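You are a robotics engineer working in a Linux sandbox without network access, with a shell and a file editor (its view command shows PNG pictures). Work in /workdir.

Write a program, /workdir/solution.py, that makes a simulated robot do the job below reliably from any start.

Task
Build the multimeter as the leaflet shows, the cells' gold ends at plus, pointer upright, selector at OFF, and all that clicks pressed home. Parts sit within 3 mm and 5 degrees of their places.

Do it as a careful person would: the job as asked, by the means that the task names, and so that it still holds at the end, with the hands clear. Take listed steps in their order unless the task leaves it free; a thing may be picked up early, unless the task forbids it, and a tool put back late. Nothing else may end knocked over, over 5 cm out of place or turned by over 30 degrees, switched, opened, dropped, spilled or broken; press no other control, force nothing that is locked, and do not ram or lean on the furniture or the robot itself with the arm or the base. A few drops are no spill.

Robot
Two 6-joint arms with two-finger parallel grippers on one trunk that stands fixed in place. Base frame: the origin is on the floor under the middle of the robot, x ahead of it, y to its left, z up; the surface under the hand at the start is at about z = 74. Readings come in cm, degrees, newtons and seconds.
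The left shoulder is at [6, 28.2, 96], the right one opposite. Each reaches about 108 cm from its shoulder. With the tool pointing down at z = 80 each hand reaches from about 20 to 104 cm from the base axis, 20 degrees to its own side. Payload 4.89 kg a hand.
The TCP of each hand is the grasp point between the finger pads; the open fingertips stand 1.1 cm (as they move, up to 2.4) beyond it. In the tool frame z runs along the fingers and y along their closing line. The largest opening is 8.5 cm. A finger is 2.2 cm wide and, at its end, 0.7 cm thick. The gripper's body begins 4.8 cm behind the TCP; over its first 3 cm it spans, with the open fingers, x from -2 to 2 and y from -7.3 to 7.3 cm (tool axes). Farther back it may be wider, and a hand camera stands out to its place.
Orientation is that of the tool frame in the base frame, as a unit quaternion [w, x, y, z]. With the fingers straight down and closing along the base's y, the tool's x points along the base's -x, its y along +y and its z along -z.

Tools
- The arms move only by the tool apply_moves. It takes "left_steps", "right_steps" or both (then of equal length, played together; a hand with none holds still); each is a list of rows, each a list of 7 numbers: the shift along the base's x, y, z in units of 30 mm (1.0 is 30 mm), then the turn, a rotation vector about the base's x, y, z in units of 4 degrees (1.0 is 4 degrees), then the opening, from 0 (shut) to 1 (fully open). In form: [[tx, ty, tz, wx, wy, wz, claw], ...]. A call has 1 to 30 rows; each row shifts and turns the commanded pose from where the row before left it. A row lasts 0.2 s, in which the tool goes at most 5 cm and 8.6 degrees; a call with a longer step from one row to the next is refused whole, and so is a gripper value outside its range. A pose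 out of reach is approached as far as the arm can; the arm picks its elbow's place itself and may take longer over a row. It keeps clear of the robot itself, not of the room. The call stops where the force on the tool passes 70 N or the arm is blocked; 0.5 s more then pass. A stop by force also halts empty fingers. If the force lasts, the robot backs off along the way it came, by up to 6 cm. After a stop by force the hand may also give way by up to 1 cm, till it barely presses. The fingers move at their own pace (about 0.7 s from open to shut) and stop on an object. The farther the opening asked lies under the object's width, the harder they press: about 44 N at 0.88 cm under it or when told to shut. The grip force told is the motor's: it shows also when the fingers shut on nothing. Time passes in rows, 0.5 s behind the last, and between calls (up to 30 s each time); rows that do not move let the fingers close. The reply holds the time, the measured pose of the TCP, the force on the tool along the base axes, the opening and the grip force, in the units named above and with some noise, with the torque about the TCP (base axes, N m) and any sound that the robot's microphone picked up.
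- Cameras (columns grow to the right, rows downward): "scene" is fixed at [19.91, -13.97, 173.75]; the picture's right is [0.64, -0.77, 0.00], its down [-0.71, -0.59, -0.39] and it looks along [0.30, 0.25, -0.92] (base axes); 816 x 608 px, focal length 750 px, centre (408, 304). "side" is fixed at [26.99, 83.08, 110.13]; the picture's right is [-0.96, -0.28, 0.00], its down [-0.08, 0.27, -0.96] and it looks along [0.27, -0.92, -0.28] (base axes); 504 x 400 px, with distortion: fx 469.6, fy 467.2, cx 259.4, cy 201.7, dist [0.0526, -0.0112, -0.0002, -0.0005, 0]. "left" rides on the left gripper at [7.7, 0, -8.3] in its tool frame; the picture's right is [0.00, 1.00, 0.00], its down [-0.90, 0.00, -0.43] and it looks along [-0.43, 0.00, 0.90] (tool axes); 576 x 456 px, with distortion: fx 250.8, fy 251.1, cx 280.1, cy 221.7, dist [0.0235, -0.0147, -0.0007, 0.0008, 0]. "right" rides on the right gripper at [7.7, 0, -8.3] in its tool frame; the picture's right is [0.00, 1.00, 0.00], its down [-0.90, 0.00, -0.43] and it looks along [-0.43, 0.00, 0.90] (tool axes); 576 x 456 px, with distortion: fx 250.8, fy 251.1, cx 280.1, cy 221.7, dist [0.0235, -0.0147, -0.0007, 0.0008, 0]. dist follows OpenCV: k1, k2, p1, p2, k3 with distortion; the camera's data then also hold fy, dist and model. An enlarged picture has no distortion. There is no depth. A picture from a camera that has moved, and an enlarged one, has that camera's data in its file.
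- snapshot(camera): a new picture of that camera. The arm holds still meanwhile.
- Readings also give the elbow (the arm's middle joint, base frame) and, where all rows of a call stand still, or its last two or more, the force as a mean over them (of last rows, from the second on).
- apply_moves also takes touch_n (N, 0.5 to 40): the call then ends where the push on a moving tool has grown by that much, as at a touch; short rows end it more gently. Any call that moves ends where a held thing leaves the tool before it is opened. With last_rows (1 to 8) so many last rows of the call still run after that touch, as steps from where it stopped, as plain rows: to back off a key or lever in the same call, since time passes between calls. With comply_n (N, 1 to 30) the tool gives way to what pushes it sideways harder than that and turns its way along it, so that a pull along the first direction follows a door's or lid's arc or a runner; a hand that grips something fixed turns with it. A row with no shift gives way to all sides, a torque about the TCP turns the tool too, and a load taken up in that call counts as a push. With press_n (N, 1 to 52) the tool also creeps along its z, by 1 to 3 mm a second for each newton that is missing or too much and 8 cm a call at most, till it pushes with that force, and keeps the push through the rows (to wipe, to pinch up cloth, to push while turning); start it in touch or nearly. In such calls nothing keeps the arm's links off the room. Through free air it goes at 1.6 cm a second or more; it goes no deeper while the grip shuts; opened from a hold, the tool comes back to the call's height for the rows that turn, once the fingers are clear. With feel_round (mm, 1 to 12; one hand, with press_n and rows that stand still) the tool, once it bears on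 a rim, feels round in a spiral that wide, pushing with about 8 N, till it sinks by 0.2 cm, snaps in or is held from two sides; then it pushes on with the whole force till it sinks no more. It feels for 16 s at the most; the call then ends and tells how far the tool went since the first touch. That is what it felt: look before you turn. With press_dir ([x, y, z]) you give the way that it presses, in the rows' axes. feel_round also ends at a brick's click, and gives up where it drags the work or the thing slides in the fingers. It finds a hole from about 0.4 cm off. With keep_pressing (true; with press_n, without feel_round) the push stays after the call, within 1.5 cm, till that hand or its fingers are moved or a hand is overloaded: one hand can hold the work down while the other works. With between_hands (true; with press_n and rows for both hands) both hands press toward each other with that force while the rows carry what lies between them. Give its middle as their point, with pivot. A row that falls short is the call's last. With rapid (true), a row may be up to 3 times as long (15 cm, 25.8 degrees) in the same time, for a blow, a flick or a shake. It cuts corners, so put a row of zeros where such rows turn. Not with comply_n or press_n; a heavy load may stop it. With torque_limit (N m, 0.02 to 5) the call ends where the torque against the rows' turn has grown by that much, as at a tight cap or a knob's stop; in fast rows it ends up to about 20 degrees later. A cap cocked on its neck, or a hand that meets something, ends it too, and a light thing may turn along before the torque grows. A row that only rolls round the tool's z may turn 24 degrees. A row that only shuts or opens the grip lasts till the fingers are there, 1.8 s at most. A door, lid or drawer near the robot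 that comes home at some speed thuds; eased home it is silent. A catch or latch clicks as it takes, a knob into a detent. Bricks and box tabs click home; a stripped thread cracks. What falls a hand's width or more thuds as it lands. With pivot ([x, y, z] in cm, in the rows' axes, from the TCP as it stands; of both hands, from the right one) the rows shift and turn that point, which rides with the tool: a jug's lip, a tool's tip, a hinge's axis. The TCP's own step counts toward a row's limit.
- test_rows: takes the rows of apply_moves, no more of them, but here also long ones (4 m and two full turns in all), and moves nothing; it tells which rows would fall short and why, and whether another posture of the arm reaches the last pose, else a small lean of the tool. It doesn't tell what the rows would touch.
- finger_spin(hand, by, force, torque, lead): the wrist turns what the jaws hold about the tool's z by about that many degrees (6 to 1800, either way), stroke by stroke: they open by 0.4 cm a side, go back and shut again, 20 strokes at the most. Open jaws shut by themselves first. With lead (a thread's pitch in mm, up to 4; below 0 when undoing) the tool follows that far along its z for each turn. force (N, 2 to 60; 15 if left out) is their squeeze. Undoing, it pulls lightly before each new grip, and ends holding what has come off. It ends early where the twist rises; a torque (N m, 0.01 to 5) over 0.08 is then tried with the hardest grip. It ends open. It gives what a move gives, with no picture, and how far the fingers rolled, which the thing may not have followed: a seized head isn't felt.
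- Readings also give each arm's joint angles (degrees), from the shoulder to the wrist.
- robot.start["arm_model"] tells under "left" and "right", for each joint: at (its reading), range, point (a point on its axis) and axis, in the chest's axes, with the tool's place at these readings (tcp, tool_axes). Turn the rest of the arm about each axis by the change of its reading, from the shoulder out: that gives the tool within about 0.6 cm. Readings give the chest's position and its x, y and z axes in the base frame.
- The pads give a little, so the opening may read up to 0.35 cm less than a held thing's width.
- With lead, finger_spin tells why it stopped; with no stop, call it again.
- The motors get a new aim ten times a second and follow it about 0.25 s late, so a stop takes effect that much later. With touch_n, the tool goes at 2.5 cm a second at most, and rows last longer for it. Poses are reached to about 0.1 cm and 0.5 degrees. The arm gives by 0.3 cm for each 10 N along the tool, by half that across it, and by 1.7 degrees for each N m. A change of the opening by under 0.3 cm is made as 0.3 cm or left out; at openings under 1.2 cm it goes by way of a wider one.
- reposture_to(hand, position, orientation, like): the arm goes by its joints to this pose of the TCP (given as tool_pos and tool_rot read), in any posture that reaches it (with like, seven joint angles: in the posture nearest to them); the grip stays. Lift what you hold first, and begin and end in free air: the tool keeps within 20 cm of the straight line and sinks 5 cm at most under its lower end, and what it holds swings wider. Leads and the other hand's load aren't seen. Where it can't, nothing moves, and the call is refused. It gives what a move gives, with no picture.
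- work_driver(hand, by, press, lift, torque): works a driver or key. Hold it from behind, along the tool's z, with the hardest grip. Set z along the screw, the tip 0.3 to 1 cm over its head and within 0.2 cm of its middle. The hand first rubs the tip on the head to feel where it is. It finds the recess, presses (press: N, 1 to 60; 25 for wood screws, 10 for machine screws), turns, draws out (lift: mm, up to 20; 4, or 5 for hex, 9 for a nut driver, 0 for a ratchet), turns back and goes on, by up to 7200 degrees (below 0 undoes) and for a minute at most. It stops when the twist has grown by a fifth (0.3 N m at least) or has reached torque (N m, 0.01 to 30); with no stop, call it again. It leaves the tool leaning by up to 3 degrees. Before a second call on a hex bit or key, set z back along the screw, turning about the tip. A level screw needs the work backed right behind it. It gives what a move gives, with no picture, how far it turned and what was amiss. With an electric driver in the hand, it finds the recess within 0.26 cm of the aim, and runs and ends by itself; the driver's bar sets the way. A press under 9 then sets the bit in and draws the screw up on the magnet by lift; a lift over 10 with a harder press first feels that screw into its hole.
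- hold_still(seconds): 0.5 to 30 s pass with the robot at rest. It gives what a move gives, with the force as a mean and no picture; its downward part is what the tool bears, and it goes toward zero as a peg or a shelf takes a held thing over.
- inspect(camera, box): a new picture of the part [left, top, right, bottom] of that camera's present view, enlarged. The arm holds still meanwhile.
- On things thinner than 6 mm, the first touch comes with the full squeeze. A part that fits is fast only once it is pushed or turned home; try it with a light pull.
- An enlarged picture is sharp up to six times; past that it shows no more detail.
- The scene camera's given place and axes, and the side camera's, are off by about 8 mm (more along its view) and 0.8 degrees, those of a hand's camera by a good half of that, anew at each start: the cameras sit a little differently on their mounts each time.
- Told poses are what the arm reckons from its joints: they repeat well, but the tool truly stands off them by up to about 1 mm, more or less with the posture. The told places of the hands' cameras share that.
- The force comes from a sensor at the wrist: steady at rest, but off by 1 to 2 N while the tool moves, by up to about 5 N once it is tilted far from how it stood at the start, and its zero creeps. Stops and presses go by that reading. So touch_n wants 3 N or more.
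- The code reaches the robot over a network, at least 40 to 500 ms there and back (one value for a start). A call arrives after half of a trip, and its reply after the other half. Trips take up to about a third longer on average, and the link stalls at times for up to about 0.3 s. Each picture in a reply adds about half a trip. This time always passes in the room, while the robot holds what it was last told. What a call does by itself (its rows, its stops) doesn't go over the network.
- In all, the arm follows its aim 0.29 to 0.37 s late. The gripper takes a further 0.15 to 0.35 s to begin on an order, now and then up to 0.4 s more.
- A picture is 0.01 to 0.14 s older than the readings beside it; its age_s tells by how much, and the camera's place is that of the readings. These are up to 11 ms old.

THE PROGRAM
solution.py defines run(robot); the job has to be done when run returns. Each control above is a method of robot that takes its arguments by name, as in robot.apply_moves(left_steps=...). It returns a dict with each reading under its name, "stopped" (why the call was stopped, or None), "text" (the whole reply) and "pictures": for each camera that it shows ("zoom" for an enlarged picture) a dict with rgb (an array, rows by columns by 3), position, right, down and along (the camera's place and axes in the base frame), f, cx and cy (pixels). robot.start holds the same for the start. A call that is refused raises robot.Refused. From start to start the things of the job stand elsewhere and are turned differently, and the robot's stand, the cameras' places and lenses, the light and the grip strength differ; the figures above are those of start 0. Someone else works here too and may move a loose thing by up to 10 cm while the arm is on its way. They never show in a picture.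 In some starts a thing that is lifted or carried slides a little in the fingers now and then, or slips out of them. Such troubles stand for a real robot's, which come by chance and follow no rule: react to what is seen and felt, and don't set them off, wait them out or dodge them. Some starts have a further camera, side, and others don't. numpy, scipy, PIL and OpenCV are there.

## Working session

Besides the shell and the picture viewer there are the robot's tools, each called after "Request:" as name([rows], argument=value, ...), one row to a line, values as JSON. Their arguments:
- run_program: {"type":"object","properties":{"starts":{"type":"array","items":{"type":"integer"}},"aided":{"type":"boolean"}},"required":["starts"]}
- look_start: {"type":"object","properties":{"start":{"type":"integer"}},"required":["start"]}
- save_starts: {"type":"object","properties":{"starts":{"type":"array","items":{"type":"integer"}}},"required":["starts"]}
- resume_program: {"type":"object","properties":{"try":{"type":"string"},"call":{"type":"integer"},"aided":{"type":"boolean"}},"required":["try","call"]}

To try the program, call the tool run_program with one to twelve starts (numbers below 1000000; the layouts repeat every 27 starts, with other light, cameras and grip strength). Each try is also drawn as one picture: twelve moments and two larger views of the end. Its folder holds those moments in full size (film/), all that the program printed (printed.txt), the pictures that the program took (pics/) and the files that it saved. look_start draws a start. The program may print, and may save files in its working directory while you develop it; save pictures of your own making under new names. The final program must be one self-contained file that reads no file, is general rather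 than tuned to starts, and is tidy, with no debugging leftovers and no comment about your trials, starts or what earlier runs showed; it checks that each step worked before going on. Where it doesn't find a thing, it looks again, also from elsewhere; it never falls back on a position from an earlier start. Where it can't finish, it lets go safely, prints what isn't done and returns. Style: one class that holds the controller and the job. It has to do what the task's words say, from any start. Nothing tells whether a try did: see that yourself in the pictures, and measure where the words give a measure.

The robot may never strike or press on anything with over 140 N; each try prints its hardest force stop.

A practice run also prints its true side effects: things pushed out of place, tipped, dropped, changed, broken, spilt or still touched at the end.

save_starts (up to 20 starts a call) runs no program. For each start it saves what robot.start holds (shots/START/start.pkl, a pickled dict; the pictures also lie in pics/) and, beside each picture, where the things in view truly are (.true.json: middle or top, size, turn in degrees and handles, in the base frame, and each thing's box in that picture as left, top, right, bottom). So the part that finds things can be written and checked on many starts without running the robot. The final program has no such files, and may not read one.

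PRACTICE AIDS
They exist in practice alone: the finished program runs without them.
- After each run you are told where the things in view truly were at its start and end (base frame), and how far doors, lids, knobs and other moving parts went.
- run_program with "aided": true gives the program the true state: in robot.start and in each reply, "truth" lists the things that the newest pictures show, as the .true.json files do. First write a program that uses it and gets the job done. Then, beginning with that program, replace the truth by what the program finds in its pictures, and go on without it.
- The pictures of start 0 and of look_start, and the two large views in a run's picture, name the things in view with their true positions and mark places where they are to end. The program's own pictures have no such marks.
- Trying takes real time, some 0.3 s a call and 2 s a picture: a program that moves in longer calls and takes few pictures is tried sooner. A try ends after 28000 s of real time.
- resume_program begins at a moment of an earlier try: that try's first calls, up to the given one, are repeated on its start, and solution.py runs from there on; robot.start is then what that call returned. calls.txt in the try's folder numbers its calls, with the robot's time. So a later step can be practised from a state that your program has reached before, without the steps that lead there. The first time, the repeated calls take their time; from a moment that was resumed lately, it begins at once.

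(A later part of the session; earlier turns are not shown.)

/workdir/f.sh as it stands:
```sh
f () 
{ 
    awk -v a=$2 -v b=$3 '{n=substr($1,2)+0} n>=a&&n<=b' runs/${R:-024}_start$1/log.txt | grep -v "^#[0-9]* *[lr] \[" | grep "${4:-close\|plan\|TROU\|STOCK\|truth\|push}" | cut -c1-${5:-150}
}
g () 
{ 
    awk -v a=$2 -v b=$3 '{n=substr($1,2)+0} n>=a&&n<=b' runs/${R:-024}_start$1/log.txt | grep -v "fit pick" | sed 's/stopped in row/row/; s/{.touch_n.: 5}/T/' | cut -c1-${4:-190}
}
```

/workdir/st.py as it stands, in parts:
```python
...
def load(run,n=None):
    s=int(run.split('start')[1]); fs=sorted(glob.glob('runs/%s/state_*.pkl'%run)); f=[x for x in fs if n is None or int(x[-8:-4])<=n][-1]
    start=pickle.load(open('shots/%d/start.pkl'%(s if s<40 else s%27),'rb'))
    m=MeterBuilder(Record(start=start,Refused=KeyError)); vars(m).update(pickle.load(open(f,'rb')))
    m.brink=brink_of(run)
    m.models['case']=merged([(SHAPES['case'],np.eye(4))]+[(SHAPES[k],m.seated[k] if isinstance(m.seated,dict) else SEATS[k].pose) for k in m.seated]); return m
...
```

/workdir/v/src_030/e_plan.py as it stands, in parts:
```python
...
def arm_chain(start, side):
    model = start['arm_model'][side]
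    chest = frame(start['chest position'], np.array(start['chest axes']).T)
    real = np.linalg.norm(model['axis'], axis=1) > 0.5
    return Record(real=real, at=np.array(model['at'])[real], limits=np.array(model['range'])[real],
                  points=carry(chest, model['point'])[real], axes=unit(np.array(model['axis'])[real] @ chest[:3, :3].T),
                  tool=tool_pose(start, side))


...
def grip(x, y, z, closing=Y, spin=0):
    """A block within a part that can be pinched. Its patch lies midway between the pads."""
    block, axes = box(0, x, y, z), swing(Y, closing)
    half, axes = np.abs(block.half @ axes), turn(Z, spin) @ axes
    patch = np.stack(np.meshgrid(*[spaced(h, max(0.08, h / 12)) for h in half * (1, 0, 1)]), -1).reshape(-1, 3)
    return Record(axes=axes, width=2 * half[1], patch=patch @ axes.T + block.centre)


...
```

Request:
run_program(starts=[295,552,813,1084,1359,1642,1913,2161,2435,2706,2977,3251])

```text
start 295: the program ran to its end; ended at 1732 s after 868 calls; force stops 0; side effects: none; picture: runs/030_start295/film.png
truly, at the start (base frame, cm): meter case middle [49.1, -1.0, 76.3], turned -90.0 degrees; block battery middle [43.4, 15.6, 76.2], turned 172.0 degrees; switch rotor middle [61.7, -6.4, 75.5], turned -9.0 degrees; scale plate middle [51.8, 24.5, 76.3], turned -90.0 degrees; round cell middle [27.9, 24.0, 75.2], turned -138.0 degrees; round cell middle [31.9, 14.6, 75.6], turned 101.0 degrees; battery cover middle [58.6, 15.0, 77.0], turned -95.0 degrees; range board middle [44.4, 24.5, 77.8], turned -90.0 degrees; meter fuse middle [38.4, -19.8, 75.2], turned -55.0 degrees; buzzer middle [34.2, 2.5, 75.6], turned -165.0 degrees; zero trimmer middle [37.5, -26.1, 75.6], turned 171.0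 degrees; range panel middle [48.1, -16.0, 76.5], turned -93.0 degrees; range selector middle [61.9, -26.3, 75.9], turned 143.0 degrees; zero wheel middle [36.8, -7.5, 75.6], turned 85.0 degrees; red jack middle [47.9, -26.7, 75.6], turned -44.0 degrees; black jack middle [39.1, -31.0, 75.6], turned 33.0 degrees
truly, at the end (base frame, cm): meter case middle [49.5, -1.0, 76.3], turned -90.0 degrees; block battery middle [44.9, -1.0, 76.7], turned 90.0 degrees; switch rotor middle [49.5, -0.7, 77.0], turned 61.0 degrees; scale plate middle [55.1, -1.0, 77.2], turned -90.0 degrees; round cell middle [42.7, 1.7, 76.4], turned -89.0 degrees; round cell middle [42.7, -3.7, 76.4], turned -90.0 degrees; battery cover middle [43.9, -1.0, 77.5], turned -90.0 degrees; range board middle [49.5, -1.0, 77.8], turned -90.0 degrees; meter fuse middle [50.7, 2.5, 77.1], turned -90.0 degrees; buzzer middle [48.5, 2.1, 77.1], turned -166.0 degrees; zero trimmer middle [49.5, -3.7, 77.9], turned 0.0 degrees; range panel middle [49.5, -1.0, 76.9], turned -90.0 degrees; range selector middle [49.5, -0.7, 79.6], turned -89.0 degrees; zero wheel middle [49.5, -3.7, 79.2], turned 40.0 degrees; red jack middle [50.9, -5.6, 78.8], turned 148.0 degrees; black jack middle [48.3, -5.6, 78.8], turned -169.0 degrees

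start 552: the program ran to its end; ended at 1911 s after 1014 calls; force stops 0; side effects: none; picture: runs/030_start552/film.png
truly, at the start (base frame, cm): meter case middle [49.1, -1.0, 76.3], turned -90.0 degrees; block battery middle [48.6, 10.3, 76.2], turned -176.0 degrees; switch rotor middle [29.1, -17.4, 75.2], turned 122.0 degrees; scale plate middle [51.8, 24.5, 76.3], turned -90.0 degrees; round cell middle [30.8, 18.7, 75.6], turned -47.0 degrees; round cell middle [35.1, 15.0, 76.5], turned -90.0 degrees; battery cover middle [58.6, 15.0, 77.0], turned -95.0 degrees; range board middle [44.4, 24.5, 77.8], turned -90.0 degrees; meter fuse middle [34.9, 2.4, 75.2], turned 135.0 degrees; buzzer middle [63.4, -8.7, 74.7], turned 98.0 degrees; zero trimmer middle [43.0, -29.6, 75.6], turned 102.0 degrees; range panel middle [48.1, -16.0, 76.5], turned -93.0 degrees; range selector middle [39.6, -22.8, 75.9], turned 9.0 degrees; zero wheel middle [57.9, -32.1, 75.6], turned 46.0 degrees; red jack middle [39.8, -35.0, 74.7], turned -60.0 degrees; black jack middle [37.1, -16.9, 75.6], turned 25.0 degrees
truly, at the end (base frame, cm): meter case middle [49.6, -0.9, 76.3], turned -90.0 degrees; block battery middle [45.1, -0.9, 76.6], turned 90.0 degrees; switch rotor middle [49.6, -0.5, 77.0], turned -158.0 degrees; scale plate middle [55.2, -0.9, 77.2], turned -90.0 degrees; round cell middle [42.7, 1.8, 76.4], turned -90.0 degrees; round cell middle [42.8, -3.6, 76.4], turned -90.0 degrees; battery cover middle [44.0, -0.9, 77.5], turned -90.0 degrees; range board middle [49.6, -0.9, 77.8], turned -90.0 degrees; meter fuse middle [50.8, 2.7, 77.1], turned 90.0 degrees; buzzer middle [48.6, 2.2, 77.1], turned 71.0 degrees; zero trimmer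 middle [49.6, -3.6, 77.9], turned -180.0 degrees; range panel middle [49.6, -0.9, 76.9], turned -90.0 degrees; range selector middle [49.6, -0.6, 79.6], turned -90.0 degrees; zero wheel middle [49.6, -3.6, 79.2], turned 136.0 degrees; red jack middle [50.9, -5.5, 78.8], turned -176.0 degrees; black jack middle [48.3, -5.5, 78.8], turned -169.0 degrees

start 813: the program ran to its end; ended at 2075 s after 1094 calls; force stops 0; side effects: none; picture: runs/030_start813/film.png
truly, at the start (base frame, cm): meter case middle [44.1, 4.0, 76.3], turned -90.0 degrees; block battery middle [38.5, 18.2, 76.2], turned -57.0 degrees; switch rotor middle [23.1, -28.2, 74.6], turned 95.0 degrees; scale plate middle [46.8, 29.5, 76.3], turned -90.0 degrees; round cell middle [20.2, 20.2, 74.7], turned 152.0 degrees; round cell middle [27.9, 13.2, 75.6], turned -51.0 degrees; battery cover middle [53.6, 20.0, 77.0], turned -95.0 degrees; range board middle [39.4, 29.5, 77.8], turned -90.0 degrees; meter fuse middle [25.8, 0.1, 75.2], turned -12.0 degrees; buzzer middle [32.0, -4.7, 75.6], turned -31.0 degrees; zero trimmer middle [53.6, -26.4, 75.6], turned -40.0 degrees; range panel middle [43.1, -11.0, 76.5], turned -93.0 degrees; range selector middle [41.1, -23.0, 75.9], turned -93.0 degrees; zero wheel middle [49.7, -25.6, 75.6], turned -71.0 degrees; red jack middle [36.3, -17.6, 75.6], turned 136.0 degrees; black jack middle [35.4, -23.9, 75.6], turned 68.0 degrees
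truly, at the end (base frame, cm): meter case middle [44.4, 4.0, 76.3], turned -90.0 degrees; block battery middle [39.8, 4.0, 76.7], turned -90.0 degrees; switch rotor middle [44.4, 4.3, 77.0], turned 176.0 degrees; scale plate middle [49.9, 4.0, 77.2], turned -90.0 degrees; round cell middle [37.5, 6.7, 76.4], turned -90.0 degrees; round cell middle [37.5, 1.3, 76.4], turned -90.0 degrees; battery cover middle [38.8, 4.0, 77.5], turned -90.0 degrees; range board middle [44.4, 4.0, 77.8], turned -90.0 degrees; meter fuse middle [45.5, 7.5, 77.1], turned -90.0 degrees; buzzer middle [43.3, 7.1, 77.1], turned -32.0 degrees; zero trimmer middle [44.4, 1.3, 77.9], turned -88.0 degrees; range panel middle [44.4, 4.0, 76.9], turned -90.0 degrees; range selector middle [44.4, 4.3, 79.6], turned -89.0 degrees; zero wheel middle [44.4, 1.3, 79.2], turned 19.0 degrees; red jack middle [45.7, -0.5, 78.8], turned -159.0 degrees; black jack middle [43.1, -0.6, 78.8], turned 174.0 degrees

start 1084: the program ran to its end; ended at 1936 s after 883 calls; force stops 0; side effects: none; picture: runs/030_start1084/film.png
truly, at the start (base frame, cm): meter case middle [49.1, -1.0, 76.3], turned -90.0 degrees; block battery middle [45.1, 12.1, 76.2], turned 87.0 degrees; switch rotor middle [56.8, -26.9, 75.5], turned -10.0 degrees; scale plate middle [51.8, 24.5, 76.3], turned -90.0 degrees; round cell middle [30.3, 17.7, 75.6], turned 157.0 degrees; round cell middle [31.4, 15.4, 75.8], turned -2.0 degrees; battery cover middle [58.6, 15.0, 77.0], turned -95.0 degrees; range board middle [44.4, 24.5, 77.8], turned -90.0 degrees; meter fuse middle [31.0, 2.6, 75.2], turned 96.0 degrees; buzzer middle [45.2, -25.4, 75.6], turned 69.0 degrees; zero trimmer middle [27.9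, -29.4, 74.7], turned 136.0 degrees; range panel middle [48.1, -16.0, 76.5], turned -93.0 degrees; range selector middle [51.8, -26.8, 75.9], turned -156.0 degrees; zero wheel middle [31.0, -5.3, 75.6], turned 129.0 degrees; red jack middle [34.6, -30.8, 75.6], turned -159.0 degrees; black jack middle [61.3, -31.3, 75.6], turned 179.0 degrees
truly, at the end (base frame, cm): meter case middle [49.5, -1.0, 76.3], turned -90.0 degrees; block battery middle [45.0, -1.1, 76.6], turned 90.0 degrees; switch rotor middle [49.5, -0.7, 77.0], turned 71.0 degrees; scale plate middle [55.1, -1.0, 77.2], turned -90.0 degrees; round cell middle [42.6, 1.6, 76.4], turned -90.0 degrees; round cell middle [42.7, -3.8, 76.4], turned -90.0 degrees; battery cover middle [43.9, -1.1, 77.5], turned -90.0 degrees; range board middle [49.5, -1.0, 77.8], turned -90.0 degrees; meter fuse middle [50.7, 2.4, 77.1], turned 90.0 degrees; buzzer middle [48.5, 2.1, 77.1], turned 70.0 degrees; zero trimmer middle [49.5, -3.8, 77.9], turned 91.0 degrees; range panel middle [49.5, -1.0, 76.9], turned -90.0 degrees; range selector middle [49.5, -0.7, 79.6], turned -90.0 degrees; zero wheel middle [49.5, -3.8, 79.2], turned -135.0 degrees; red jack middle [50.8, -5.6, 78.8], turned 140.0 degrees; black jack middle [48.2, -5.6, 78.8], turned -107.0 degrees

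start 1359: the program ran to its end; ended at 1921 s after 978 calls; force stops 0; side effects: none; picture: runs/030_start1359/film.png
truly, at the start (base frame, cm): meter case middle [43.6, -0.8, 76.3], turned -89.0 degrees; block battery middle [37.6, 13.0, 76.2], turned 121.0 degrees; switch rotor middle [23.9, -26.1, 75.1], turned 78.0 degrees; scale plate middle [45.8, 24.8, 76.3], turned -89.0 degrees; round cell middle [22.4, 27.2, 75.3], turned -16.0 degrees; round cell middle [26.0, 10.5, 75.6], turned -41.0 degrees; battery cover middle [52.8, 15.4, 77.0], turned -94.0 degrees; range board middle [38.4, 24.6, 77.8], turned -89.0 degrees; meter fuse middle [23.1, -7.8, 74.8], turned -159.0 degrees; buzzer middle [28.4, -8.0, 75.6], turned -167.0 degrees; zero trimmer middle [21.5, -19.5, 74.7], turned 104.0 degrees; range panel middle [42.9, -15.8, 76.5], turned -92.0 degrees; range selector middle [36.2, -32.8, 75.9], turned -36.0 degrees; zero wheel middle [49.2, -34.4, 74.8], turned -5.0 degrees; red jack middle [26.2, -31.0, 75.6], turned 94.0 degrees; black jack middle [21.3, -10.7, 74.7], turned 125.0 degrees
truly, at the end (base frame, cm): meter case middle [43.9, -0.7, 76.3], turned -88.0 degrees; block battery middle [39.4, -0.9, 76.6], turned 91.0 degrees; switch rotor middle [43.9, -0.4, 77.0], turned 138.0 degrees; scale plate middle [49.5, -0.5, 77.2], turned -88.0 degrees; round cell middle [37.0, 1.8, 76.4], turned -88.0 degrees; round cell middle [37.1, -3.6, 76.4], turned -88.0 degrees; battery cover middle [38.3, -0.9, 77.5], turned -88.0 degrees; range board middle [43.9, -0.7, 77.8], turned -88.0 degrees; meter fuse middle [45.0, 2.7, 77.1], turned 92.0 degrees; buzzer middle [42.8, 2.3, 77.1], turned -165.0 degrees; zero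 trimmer middle [44.0, -3.4, 77.9], turned 92.0 degrees; range panel middle [43.9, -0.7, 76.9], turned -88.0 degrees; range selector middle [43.9, -0.4, 79.6], turned -88.0 degrees; zero wheel middle [44.0, -3.4, 79.2], turned -93.0 degrees; red jack middle [45.3, -5.3, 78.8], turned -161.0 degrees; black jack middle [42.7, -5.4, 78.8], turned 24.0 degrees

start 1642: the program ran to its end; ended at 4148 s after 1914 calls; force stops 0; side effects: meter red on the floor; picture: runs/030_start1642/film.png
truly, at the start (base frame, cm): meter case middle [43.7, -1.0, 76.3], turned -89.0 degrees; block battery middle [37.9, 14.6, 76.2], turned -65.0 degrees; switch rotor middle [26.0, -0.9, 75.5], turned -158.0 degrees; scale plate middle [46.2, 24.5, 76.3], turned -89.0 degrees; round cell middle [24.8, 29.1, 75.6], turned -154.0 degrees; round cell middle [25.0, 22.1, 75.6], turned -63.0 degrees; battery cover middle [54.2, 28.0, 77.0], turned -100.0 degrees; range board middle [38.8, 24.4, 77.8], turned -89.0 degrees; meter fuse middle [55.0, -31.6, 75.2], turned 158.0 degrees; buzzer middle [37.2, -23.6, 75.6], turned -164.0 degrees; zero trimmer middle [56.1, -7.5, 75.6], turned 0.0 degrees; range panel middle [42.8, -16.0, 76.5], turned -93.0 degrees; range selector middle [36.9, -29.5, 75.9], turned 127.0 degrees; zero wheel middle [47.8, -32.2, 75.6], turned -145.0 degrees; red jack middle [25.4, -22.9, 75.6], turned 21.0 degrees; black jack middle [43.8, -31.1, 75.6], turned -11.0 degrees
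truly, at the end (base frame, cm): meter case middle [44.0, -1.1, 76.3], turned -89.0 degrees; block battery middle [39.5, -1.1, 76.6], turned -89.0 degrees; switch rotor middle [44.0, -0.8, 77.0], turned 108.0 degrees; scale plate middle [49.6, -1.0, 77.2], turned -89.0 degrees; round cell middle [37.1, 1.5, 76.4], turned -90.0 degrees; round cell middle [37.2, -3.9, 76.4], turned -90.0 degrees; battery cover middle [38.4, -1.2, 77.5], turned 91.0 degrees; range board middle [44.0, -1.1, 77.8], turned -89.0 degrees; buzzer middle [43.0, 2.0, 77.1], turned -163.0 degrees; zero trimmer middle [44.0, -3.8, 77.9], turned -88.0 degrees; range panel middle [44.0, -1.1, 76.9], turned -89.0 degrees; range selector middle [36.9, -29.5, 75.9], turned 127.0 degrees; zero wheel middle [47.8, -32.2, 75.6], turned -145.0 degrees; red jack middle [14.0, -61.7, 0.7], turned -55.0 degrees; black jack middle [43.8, -31.1, 75.6], turned -11.0 degrees; meter movement middle [48.6, -1.1, 76.7], turned -89.0 degrees
Not done, because the part was not found: red_jack, black_jack, wheel, selector

start 1913: the program ran to its end; ended at 1846 s after 967 calls; force stops 0; side effects: none; picture: runs/030_start1913/film.png
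truly, at the start (base frame, cm): meter case middle [54.0, -0.8, 76.3], turned 89.0 degrees; block battery middle [41.0, 11.9, 76.2], turned -85.0 degrees; switch rotor middle [28.0, -9.3, 75.2], turned -86.0 degrees; scale plate middle [50.9, 25.2, 76.3], turned -89.0 degrees; round cell middle [32.5, 28.8, 75.8], turned 101.0 degrees; round cell middle [32.9, 8.7, 75.6], turned -75.0 degrees; battery cover middle [57.9, 15.8, 77.0], turned -94.0 degrees; range board middle [43.5, 25.0, 77.8], turned -89.0 degrees; meter fuse middle [30.2, -3.1, 75.2], turned 131.0 degrees; buzzer middle [36.8, -10.4, 75.6], turned 179.0 degrees; zero trimmer middle [37.6, -7.5, 75.6], turned -179.0 degrees; range panel middle [48.1, -15.4, 76.5], turned -92.0 degrees; range selector middle [60.6, -25.8, 75.9], turned 160.0 degrees; zero wheel middle [40.7, -26.9, 75.6], turned -158.0 degrees; red jack middle [31.7, 0.7, 75.6], turned -177.0 degrees; black jack middle [51.5, -24.5, 75.6], turned 18.0 degrees
truly, at the end (base frame, cm): meter case middle [54.4, -0.8, 76.3], turned 89.0 degrees; block battery middle [58.8, -0.9, 76.6], turned -91.0 degrees; switch rotor middle [54.4, -1.1, 77.0], turned 174.0 degrees; scale plate middle [48.8, -0.6, 77.2], turned 89.0 degrees; round cell middle [61.3, 1.8, 76.4], turned 89.0 degrees; round cell middle [61.2, -3.6, 76.4], turned 89.0 degrees; battery cover middle [60.0, -0.9, 77.5], turned -91.0 degrees; range board middle [54.4, -0.8, 77.8], turned 89.0 degrees; meter fuse middle [53.1, -4.1, 77.1], turned 89.0 degrees; buzzer middle [55.3, -3.9, 77.1], turned 177.0 degrees; zero trimmer middle [54.4, 1.9, 77.9], turned -2.0 degrees; range panel middle [54.4, -0.8, 76.9], turned 89.0 degrees; range selector middle [54.4, -1.1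, 79.6], turned 89.0 degrees; zero wheel middle [54.4, 1.9, 79.2], turned -70.0 degrees; red jack middle [53.2, 3.9, 78.8], turned 19.0 degrees; black jack middle [55.8, 3.8, 78.8], turned 117.0 degrees

start 2161: the program ran to its end; ended at 1804 s after 918 calls; force stops 0; side effects: none; picture: runs/030_start2161/film.png
truly, at the start (base frame, cm): meter case middle [44.1, -6.0, 76.3], turned -90.0 degrees; block battery middle [36.7, 9.8, 76.2], turned -122.0 degrees; switch rotor middle [56.8, -11.5, 75.5], turned -82.0 degrees; scale plate middle [46.8, 19.5, 76.3], turned -90.0 degrees; round cell middle [27.3, 24.2, 75.6], turned 173.0 degrees; round cell middle [30.1, 10.0, 76.5], turned -90.0 degrees; battery cover middle [53.6, 10.0, 77.0], turned -95.0 degrees; range board middle [39.4, 19.5, 77.8], turned -90.0 degrees; meter fuse middle [27.5, -24.4, 75.6], turned 129.0 degrees; buzzer middle [26.5, -7.4, 75.6], turned 116.0 degrees; zero trimmer middle [23.8, -24.8, 75.0], turned 144.0 degrees; range panel middle [43.1, -21.0, 76.5], turned -93.0 degrees; range selector middle [35.2, -36.7, 75.9], turned -70.0 degrees; zero wheel middle [28.4, -14.7, 75.6], turned -115.0 degrees; red jack middle [31.4, -32.3, 75.6], turned 31.0 degrees; black jack middle [31.7, -24.5, 75.6], turned 82.0 degrees
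truly, at the end (base frame, cm): meter case middle [44.4, -6.0, 76.3], turned -90.0 degrees; block battery middle [39.9, -6.0, 76.6], turned -90.0 degrees; switch rotor middle [44.4, -5.7, 77.0], turned -11.0 degrees; scale plate middle [50.0, -5.9, 77.2], turned -90.0 degrees; round cell middle [37.5, -3.3, 76.4], turned -90.0 degrees; round cell middle [37.6, -8.7, 76.4], turned -90.0 degrees; battery cover middle [38.8, -6.0, 77.5], turned -90.0 degrees; range board middle [44.4, -6.0, 77.8], turned -89.0 degrees; meter fuse middle [45.6, -2.4, 77.1], turned -89.0 degrees; buzzer middle [43.4, -2.9, 77.1], turned 117.0 degrees; zero trimmer middle [44.4, -8.7, 77.9], turned -89.0 degrees; range panel middle [44.4, -6.0, 76.9], turned -90.0 degrees; range selector middle [44.4, -5.7, 79.6], turned -89.0 degrees; zero wheel middle [44.4, -8.7, 79.2], turned -25.0 degrees; red jack middle [45.8, -10.5, 78.8], turned -162.0 degrees; black jack middle [43.2, -10.6, 78.8], turned 168.0 degrees

start 2435: the program ran to its end; ended at 1134 s after 519 calls; force stops 0; side effects: none; picture: runs/030_start2435/film.png
truly, at the start (base frame, cm): meter case middle [54.1, 0.6, 76.3], turned -89.0 degrees; block battery middle [46.3, 12.9, 76.2], turned -86.0 degrees; switch rotor middle [66.3, -29.1, 75.5], turned 48.0 degrees; scale plate middle [56.2, 26.1, 76.3], turned -89.0 degrees; round cell middle [38.6, 31.6, 75.6], turned 16.0 degrees; round cell middle [34.9, 15.2, 75.6], turned -94.0 degrees; battery cover middle [65.8, 18.4, 77.0], turned 95.0 degrees; range board middle [48.8, 26.0, 77.8], turned -89.0 degrees; meter fuse middle [33.9, -19.0, 74.3], turned -72.0 degrees; buzzer middle [34.1, -11.3, 74.7], turned 89.0 degrees; zero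 trimmer middle [52.2, -33.7, 74.7], turned -117.0 degrees; range panel middle [53.4, -14.5, 76.5], turned -92.0 degrees; range selector middle [53.6, -26.5, 75.9], turned 97.0 degrees; zero wheel middle [47.1, -18.8, 75.6], turned -132.0 degrees; red jack middle [37.3, 1.1, 75.6], turned 16.0 degrees; black jack middle [43.4, -6.7, 75.6], turned 24.0 degrees
truly, at the end (base frame, cm): meter case middle [54.3, 0.4, 76.3], turned -88.0 degrees; block battery middle [49.8, 0.3, 76.6], turned -88.0 degrees; switch rotor middle [66.3, -29.1, 75.5], turned 48.0 degrees; scale plate middle [56.2, 26.1, 76.3], turned -89.0 degrees; round cell middle [47.5, -2.5, 76.4], turned -89.0 degrees; round cell middle [47.4, 2.9, 76.4], turned -89.0 degrees; battery cover middle [65.8, 18.4, 77.0], turned 95.0 degrees; range board middle [54.3, 0.4, 77.8], turned -89.0 degrees; meter fuse middle [46.5, -27.7, 75.2], turned -90.0 degrees; buzzer middle [53.2, 3.5, 77.1], turned 101.0 degrees; zero trimmer middle [54.3, -2.3, 77.9], turned -178.0 degrees; range panel middle [53.4, -14.5, 76.5], turned -92.0 degrees; range selector middle [53.7, -26.5, 75.9], turned 97.0 degrees; zero wheel middle [47.1, -18.8, 75.6], turned -132.0 degrees; red jack middle [37.4, 1.2, 75.6], turned 47.0 degrees; black jack middle [43.5, -6.7, 75.6], turned 0.0 degrees
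Not done, because no free way for the left hand: fuse, rotor, scale, pointer, panel, window, cover, red_jack, black_jack, wheel, selector

start 2706: the program ran to its end; ended at 1675 s after 857 calls; force stops 0; side effects: none; picture: runs/030_start2706/film.png
truly, at the start (base frame, cm): meter case middle [49.1, -1.0, 76.3], turned -90.0 degrees; block battery middle [43.1, 9.8, 76.2], turned -84.0 degrees; switch rotor middle [28.9, -17.3, 75.1], turned 18.0 degrees; scale plate middle [51.8, 24.5, 76.3], turned -90.0 degrees; round cell middle [34.0, 28.1, 75.6], turned -156.0 degrees; round cell middle [28.2, 14.0, 75.3], turned 3.0 degrees; battery cover middle [58.6, 15.0, 77.0], turned -95.0 degrees; range board middle [44.4, 24.5, 77.8], turned -90.0 degrees; meter fuse middle [29.9, -24.5, 75.2], turned 10.0 degrees; buzzer middle [61.4, 0.6, 75.6], turned 32.0 degrees; zero trimmer middle [42.7, -13.5, 75.6], turned -134.0 degrees; range panel middle [48.1, -16.0, 76.5], turned -93.0 degrees; range selector middle [43.8, -29.9, 75.9], turned -57.0 degrees; zero wheel middle [54.7, -25.1, 75.6], turned -86.0 degrees; red jack middle [33.9, 1.5, 75.6], turned -110.0 degrees; black jack middle [30.3, -30.2, 75.6], turned 3.0 degrees
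truly, at the end (base frame, cm): meter case middle [49.5, -1.0, 76.3], turned -90.0 degrees; block battery middle [45.1, -1.0, 76.7], turned -90.0 degrees; switch rotor middle [49.5, -0.6, 77.0], turned 76.0 degrees; scale plate middle [55.1, -1.0, 77.2], turned -89.0 degrees; round cell middle [42.7, -3.7, 76.4], turned -90.0 degrees; round cell middle [42.6, 1.7, 76.4], turned -90.0 degrees; battery cover middle [43.9, -1.0, 77.5], turned -90.0 degrees; range board middle [49.5, -1.0, 77.8], turned -90.0 degrees; meter fuse middle [50.7, 2.5, 77.1], turned -90.0 degrees; buzzer middle [48.5, 2.1, 77.1], turned 33.0 degrees; zero trimmer middle [49.5, -3.7, 77.9], turned 0.0 degrees; range panel middle [49.5, -1.0, 76.9], turned -90.0 degrees; range selector middle [49.5, -0.7, 79.6], turned -89.0 degrees; zero wheel middle [49.5, -3.7, 79.2], turned 5.0 degrees; red jack middle [50.8, -5.6, 78.8], turned -133.0 degrees; black jack middle [48.2, -5.6, 78.8], turned -149.0 degrees

start 2977: the program ran to its end; ended at 1693 s after 931 calls; force stops 0; side effects: none; picture: runs/030_start2977/film.png
truly, at the start (base frame, cm): meter case middle [53.0, 5.4, 76.3], turned -91.0 degrees; block battery middle [45.9, 15.4, 76.2], turned 25.0 degrees; switch rotor middle [33.9, -1.0, 75.5], turned -130.0 degrees; scale plate middle [56.1, 30.8, 76.3], turned -91.0 degrees; round cell middle [35.2, 39.3, 75.4], turned 102.0 degrees; round cell middle [39.1, 19.5, 76.5], turned 82.0 degrees; battery cover middle [63.9, 20.0, 77.0], turned -80.0 degrees; range board middle [48.7, 30.9, 77.8], turned -91.0 degrees; meter fuse middle [42.1, -22.3, 75.2], turned 83.0 degrees; buzzer middle [32.8, 24.9, 74.7], turned -90.0 degrees; zero trimmer middle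 [34.2, 4.2, 75.6], turned -110.0 degrees; range panel middle [51.7, -9.6, 76.5], turned -94.0 degrees; range selector middle [46.3, -19.6, 75.9], turned -37.0 degrees; zero wheel middle [64.7, 1.2, 75.6], turned -107.0 degrees; red jack middle [51.0, -26.5, 75.6], turned 134.0 degrees; black jack middle [61.5, -20.5, 75.6], turned 138.0 degrees
truly, at the end (base frame, cm): meter case middle [53.3, 5.4, 76.3], turned -91.0 degrees; block battery middle [48.9, 5.4, 76.6], turned 90.0 degrees; switch rotor middle [53.4, 5.7, 77.0], turned 138.0 degrees; scale plate middle [58.9, 5.4, 77.2], turned -91.0 degrees; round cell middle [46.5, 8.2, 76.4], turned -91.0 degrees; round cell middle [46.5, 2.8, 76.4], turned -91.0 degrees; battery cover middle [47.7, 5.5, 77.5], turned -91.0 degrees; range board middle [53.3, 5.4, 77.8], turned -90.0 degrees; meter fuse middle [54.6, 8.9, 77.2], turned 90.0 degrees; buzzer middle [52.4, 8.5, 77.1], turned 115.0 degrees; zero trimmer middle [53.3, 2.7, 77.9], turned 179.0 degrees; range panel middle [53.3, 5.4, 76.9], turned -91.0 degrees; range selector middle [53.3, 5.7, 79.6], turned -90.0 degrees; zero wheel middle [53.3, 2.7, 79.2], turned 162.0 degrees; red jack middle [54.6, 0.8, 78.8], turned -141.0 degrees; black jack middle [52.0, 0.8, 78.8], turned 171.0 degrees

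start 3251: the program ran to its end; ended at 1853 s after 856 calls; force stops 0; side effects: none; picture: runs/030_start3251/film.png
truly, at the start (base frame, cm): meter case middle [54.1, -1.0, 76.3], turned -89.0 degrees; block battery middle [44.6, 14.9, 76.2], turned 108.0 degrees; switch rotor middle [38.8, -5.7, 75.5], turned -31.0 degrees; scale plate middle [56.3, 24.5, 76.3], turned -89.0 degrees; round cell middle [35.2, 28.2, 75.6], turned -35.0 degrees; round cell middle [35.6, 10.9, 75.6], turned 120.0 degrees; battery cover middle [63.3, 15.2, 77.0], turned -94.0 degrees; range board middle [48.9, 24.4, 77.8], turned -89.0 degrees; meter fuse middle [39.4, 3.2, 75.2], turned 117.0 degrees; buzzer middle [45.6, -31.7, 75.6], turned 50.0 degrees; zero trimmer middle [61.4, -27.2, 75.6], turned -100.0 degrees; range panel middle [53.4, -16.0, 76.5], turned -92.0 degrees; range selector middle [53.6, -25.8, 75.9], turned 129.0 degrees; zero wheel middle [35.7, -10.8, 75.6], turned -76.0 degrees; red jack middle [42.9, -26.7, 75.6], turned 80.0 degrees; black jack middle [31.4, -14.6, 74.7], turned -125.0 degrees
truly, at the end (base frame, cm): meter case middle [54.6, -1.0, 76.3], turned -89.0 degrees; block battery middle [50.1, -1.1, 76.7], turned 92.0 degrees; switch rotor middle [54.6, -0.7, 77.0], turned -104.0 degrees; scale plate middle [60.2, -0.8, 77.2], turned -89.0 degrees; round cell middle [47.7, 1.6, 76.4], turned -89.0 degrees; round cell middle [47.8, -3.8, 76.4], turned -89.0 degrees; battery cover middle [49.0, -1.1, 77.5], turned -89.0 degrees; range board middle [54.6, -1.0, 77.8], turned -89.0 degrees; meter fuse middle [55.7, 2.4, 77.1], turned 91.0 degrees; buzzer middle [53.5, 2.1, 77.1], turned 52.0 degrees; zero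 trimmer middle [54.6, -3.7, 77.9], turned -88.0 degrees; range panel middle [54.6, -1.0, 76.9], turned -89.0 degrees; range selector middle [54.6, -0.7, 79.6], turned -88.0 degrees; zero wheel middle [54.6, -3.7, 79.2], turned 15.0 degrees; red jack middle [56.0, -5.5, 78.8], turned 145.0 degrees; black jack middle [53.4, -5.6, 78.8], turned -32.0 degrees
```

```bash
cd /workdir; cmp solution.py v/final_030.py && echo same; cat runs/030_start2435/calls.txt | awk '{print $1,$2,$4}' | sed -n 385,520p | awk '{printf "%s:%s:%s ", $1,$2,substr($3,1,4)}'; echo; ls runs/030_start2435/pics | grep png | tail -30 | tr '\n' ' '
```

```text
same
385:833.7:test 386:836.9:appl 387:840.0:appl 388:840.4:insp 389:841.1:insp 390:843.5:appl 391:844.0:insp 392:844.6:insp 393:850.1:appl 394:850.6:insp 395:851.2:insp 396:854.4:appl 397:854.8:insp 398:855.5:insp 399:859.8:test 400:865.2:appl 401:865.6:test 402:870.9:appl 403:871.4:insp 404:872.0:test 405:874.7:appl 406:875.1:insp 407:877.4:test 408:883.0:appl 409:883.4:insp 410:885.0:appl 411:888.2:appl 412:889.8:appl 413:891.7:appl 414:892.1:test 415:896.8:appl 416:900.1:appl 417:901.8:appl 418:903.8:appl 419:905.8:appl 420:906.3:test 421:910.3:appl 422:910.8:insp 423:911.5:test 424:914.1:appl 425:914.5:insp 426:916.0:test 427:919.5:appl 428:919.9:insp 429:921.4:appl 430:924.5:appl 431:926.1:appl 432:928.0:appl 433:928.4:test 434:934.9:appl 435:936.9:appl 436:937.6:test 437:943.0:appl 438:943.5:insp 439:944.1:insp 440:946.9:appl 441:949.3:appl 442:951.5:appl 443:953.4:appl 444:955.4:appl 445:957.5:appl 446:957.9:insp 447:958.6:insp 448:961.8:appl 449:962.2:test 450:966.5:appl 451:970.4:appl 452:972.4:appl 453:974.4:appl 454:975.6:appl 455:976.9:appl 456:978.9:appl 457:981.0:appl 458:981.4:insp 459:982.1:insp 460:984.1:test 461:989.5:appl 462:990.0:test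 463:994.4:appl 464:994.9:insp 465:995.5:test 466:998.2:appl 467:998.6:insp 468:1008.1:appl 469:1008.5:test 470:1011.5:appl 471:1012.0:insp 472:1012.7:test 473:1015.5:appl 474:1016.0:insp 475:1024.8:appl 476:1025.3:test 477:1027.9:appl 478:1028.3:insp 479:1029.0:test 480:1031.8:appl 481:1032.2:insp 482:1043.0:appl 483:1043.4:test 484:1046.3:appl 485:1046.7:insp 486:1047.4:test 487:1050.1:appl 488:1050.5:insp 489:1062.0:appl 490:1062.5:test 491:1065.3:appl 492:1065.7:insp 493:1066.4:test 494:1069.1:appl 495:1069.5:insp 496:1079.7:appl 497:1080.2:test 498:1082.8:appl 499:1083.2:insp 500:1083.9:test 501:1086.7:appl 502:1087.2:insp 503:1094.5:test 504:1098.8:appl 505:1099.2:test 506:1107.1:appl 507:1107.5:insp 508:1109.1:appl 509:1112.2:appl 510:1113.8:appl 511:1115.5:appl 512:1117.3:appl 513:1117.7:test 514:1122.2:appl 515:1125.2:appl 516:1127.0:appl 517:1128.9:appl 518:1131.5:appl 519:1134.1:appl 
438_zoom.png 440_zoom.png 441_zoom.png 443_zoom.png 444_zoom.png 449_zoom.png 453_zoom.png 456_zoom.png 469_zoom.png 472_zoom.png 475_zoom.png 486_zoom.png 487_zoom.png 494_zoom.png 495_zoom.png 507_zoom.png 508_zoom.png 513_zoom.png 516_zoom.png 520_zoom.png 523_zoom.png 528_zoom.png 531_zoom.png 535_zoom.png 538_zoom.png 542_zoom.png 545_zoom.png 550_zoom.png 553_zoom.png 558_zoom.png 
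```

View /workdir/runs/030_start2435/film.png

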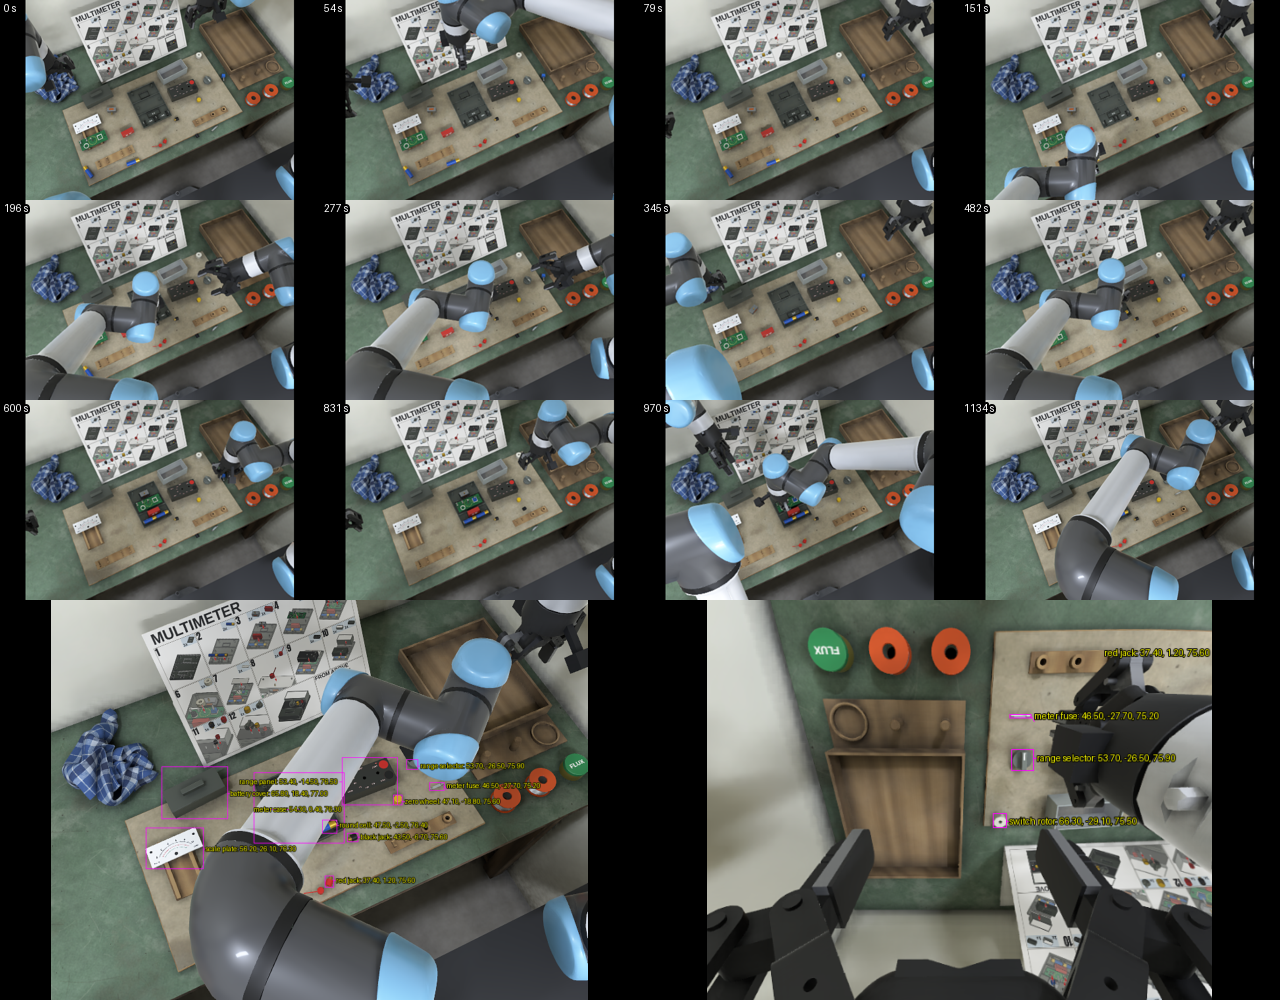

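```bash
cd /workdir; cat > pv.py <<'E'
# pv.py RUN_START first last [step]: montage of the program's own pictures, by picture number
import cv2,numpy as np,sys,glob,json,os
run,s=sys.argv[1].split('_'); d='runs/%s_start%s/pics/'%(run,s); a,b=int(sys.argv[2]),int(sys.argv[3]); step=int(sys.argv[4]) if len(sys.argv)>4 else 1
fs=sorted((f for f in glob.glob(d+'*_zoom.png')),key=lambda f:int(os.path.basename(f).split('_')[0])); fs=[f for f in fs if a<=int(os.path.basename(f).split('_')[0])<=b][::step]
ims=[]
for f in fs:
    J=json.load(open(f[:-3]+'json')); im=cv2.resize(cv2.imread(f),(288,228),interpolation=cv2.INTER_AREA)
    cv2.putText(im,os.path.basename(f).split('_')[0]+' %s'%np.round(J['position']).astype(int),(4,16),0,.5,(255,255,0),1,cv2.LINE_AA); ims.append(im)
ims+=[ims[0]*0]*(-len(ims)%6); cv2.imwrite('v/a.png',np.vstack([np.hstack(ims[i:i+6]) for i in range(0,len(ims),6)])); print(len(fs))
E
python3 - <<'E'
import glob,json,os,numpy as np
d='/workdir/runs/030_start1642/pics/'
fs=sorted(glob.glob(d+'*_zoom.json'),key=lambda f:int(os.path.basename(f).split('_')[0]))
calls=[l.split() for l in open('/workdir/runs/030_start1642/calls.txt') if 'inspect' in l]
print(len(fs),len(calls))
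out=[]
for f,c in zip(fs,calls):
    J=json.load(open(f)); p=np.array(J['position'])
    if np.linalg.norm(p[:2]-(25.4,-22.9))<4 and p[2]<100: out.append('%s(call %s)'%(os.path.basename(f)[:-10],c[0]))
print(out[:12])
E
```

```text
602 602
['836(call 775)', '852(call 791)', '859(call 797)', '881(call 819)', '887(call 825)', '960(call 897)', '967(call 903)']
```

```bash
cd /workdir; python3 pv.py 030_1642 828 862; awk '{print $1,$2,$4}' runs/030_start1642/calls.txt | sed -n 768,800p | awk '{printf "%s:%s:%s ", $1,$2,substr($3,1,4)}'
```

```text
8
768:1835.5:test 769:1841.1:appl 770:1841.6:test 771:1848.6:appl 772:1849.1:insp 773:1850.0:test 774:1852.8:appl 775:1853.2:insp 776:1868.9:test 777:1872.5:appl 778:1873.0:insp 779:1874.7:appl 780:1878.2:appl 781:1880.2:appl 782:1882.1:appl 783:1882.7:test 784:1885.7:appl 785:1888.3:appl 786:1888.8:test 787:1892.8:appl 788:1893.4:insp 789:1894.1:test 790:1896.9:appl 791:1897.4:insp 792:1899.7:test 793:1902.5:appl 794:1903.0:insp 795:1903.8:test 796:1906.6:appl 797:1907.1:insp 798:1909.3:test 799:1913.1:appl 800:1916.4:appl 
```

View /workdir/v/a.png

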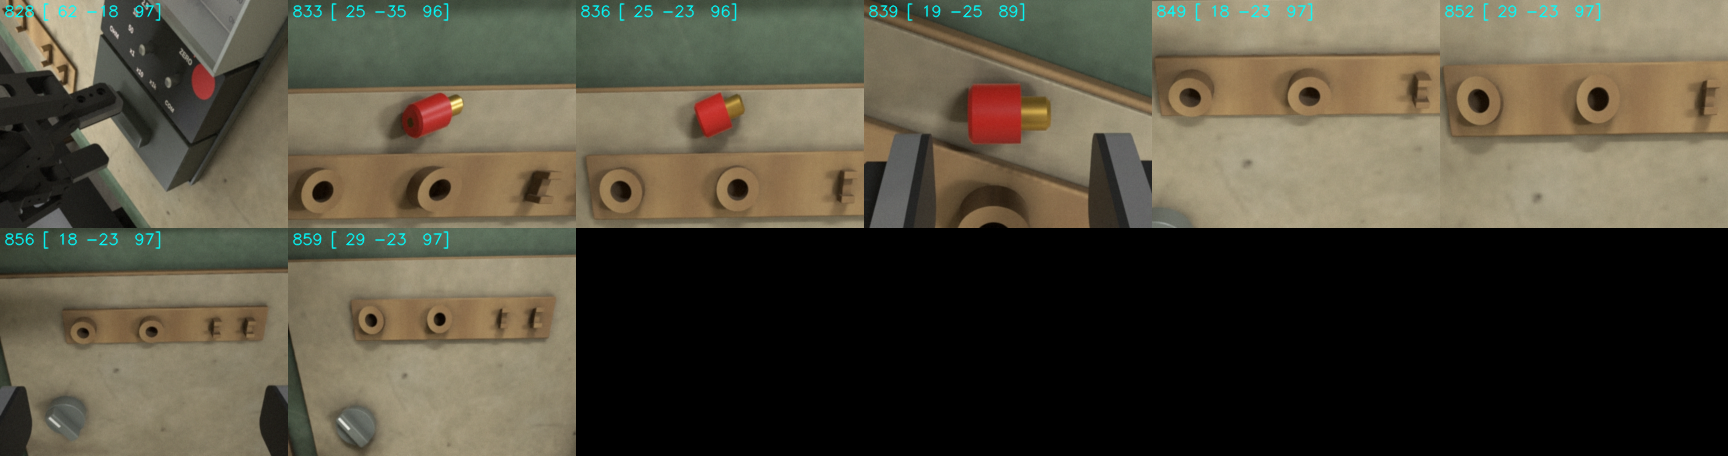

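```bash
cd /workdir; python3 - <<'E'
import glob,re,numpy as np
tot={}
for f in sorted(glob.glob('runs/02[245]_start*/log.txt')):
    L=open(f).read().split('\n'); plan=None; grip=None
    for i,l in enumerate(L):
        if '=====' in l: kind=l.split()[2]
        if ' plan ' in l and 'FORCED' not in l and 'NONE' not in l: plan=l; w=re.search(r'w(\d\.\d+)',l).group(1); tot.setdefault((kind.split('_')[-1],w),[0,0])[0]+=1
        if 'gripped' in l: grip=L[i-1]
        if 'TROUBLE' in l and 'left the fingers' in l:
            tot[(kind.split('_')[-1],w)][1]+=1
            a=re.search(r'\[([-\d., ]+)\]',grip); b=re.search(r'[lr] \[([-\d., ]+)\]',L[i-1])
            d=np.array(eval(b.group(1)))-eval(a.group(1)) if a and b else None
            nxt=[re.search(r'moved (\[.*?\])',x).group(1) for x in L[i:i+14] if ' close ' in x][:2]
            print(f.split('/')[1][:3]+':'+f.split('/')[1][9:],kind,'w',w,grip.split()[-1],re.findall(r"'(\w+)'",l)[:2],None if d is None else d.round(1),nxt)
print({k:v for k,v in tot.items()})
E
```

```text
Traceback (most recent call last):
  File "<stdin>", line 11, in <module>
TypeError: expected string or bytes-like object, got 'NoneType'
```

```bash
cd /workdir; . ./f.sh; R=024; grep -n "===== fuse" runs/024_start5/log.txt; n=$(grep "===== fuse" runs/024_start5/log.txt | head -1 | cut -d' ' -f1 | tr -d '#'); f 5 $n $((n+70)) "close\|plan\|TROU\|truth\|=====" 170; python3 pv.py 030_2435 510 560
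```

```text
216:#388 ===== fuse t 670.5 cpu 87
#388   truth buzzer err [-0.07 -0.06  0.1 ] tilt 2 vs 0 in case [-3.17 -0.92  2.11]
#388 ===== fuse t 670.5 cpu 87
#396   close fuse moved [ 0.09  0.03 -0.  ] tilt 90 merit 0.78 match 0.76  
#396   truth fuse err [0.03 0.06 0.01] tilt 90 vs 150 in case [ 18.77 -20.86  -0.69]
#396   plan NONE -> drag
#409   close fuse moved [1.02 0.1  0.  ] tilt 90 merit 0.84 match 0.84  
#409   truth fuse err [ 0.05 -0.04  0.01] tilt 90 vs 30 in case [ 18.54 -21.95  -0.69]
#409   plan S1.4 right lean 0/0 gap 0.12/0.07 w3.16 tip [ 0.18 -0.32  0.  ]
#435   truth fuse err [ 0.07 -0.04  0.07] tilt 89 vs 30 in case [-3.45  1.14  2.13]
#446   truth fuse err [0.01 0.12 0.1 ] tilt 90 vs 30 in case [-3.29  1.19  2.13]
#446 ===== rotor t 774.1 cpu 100
#454   close rotor moved [ 0.05 -0.1   0.  ] tilt 0 merit 0.77 match 0.93  
#454   truth rotor err [ 0.02 -0.01  0.03] tilt 0 vs 0 in case [29.98 11.22  0.52]
#454   plan S0.0 right lean 0/0 gap 0.52/0.30 w2.46 tip [0.   0.   0.89]
13
```

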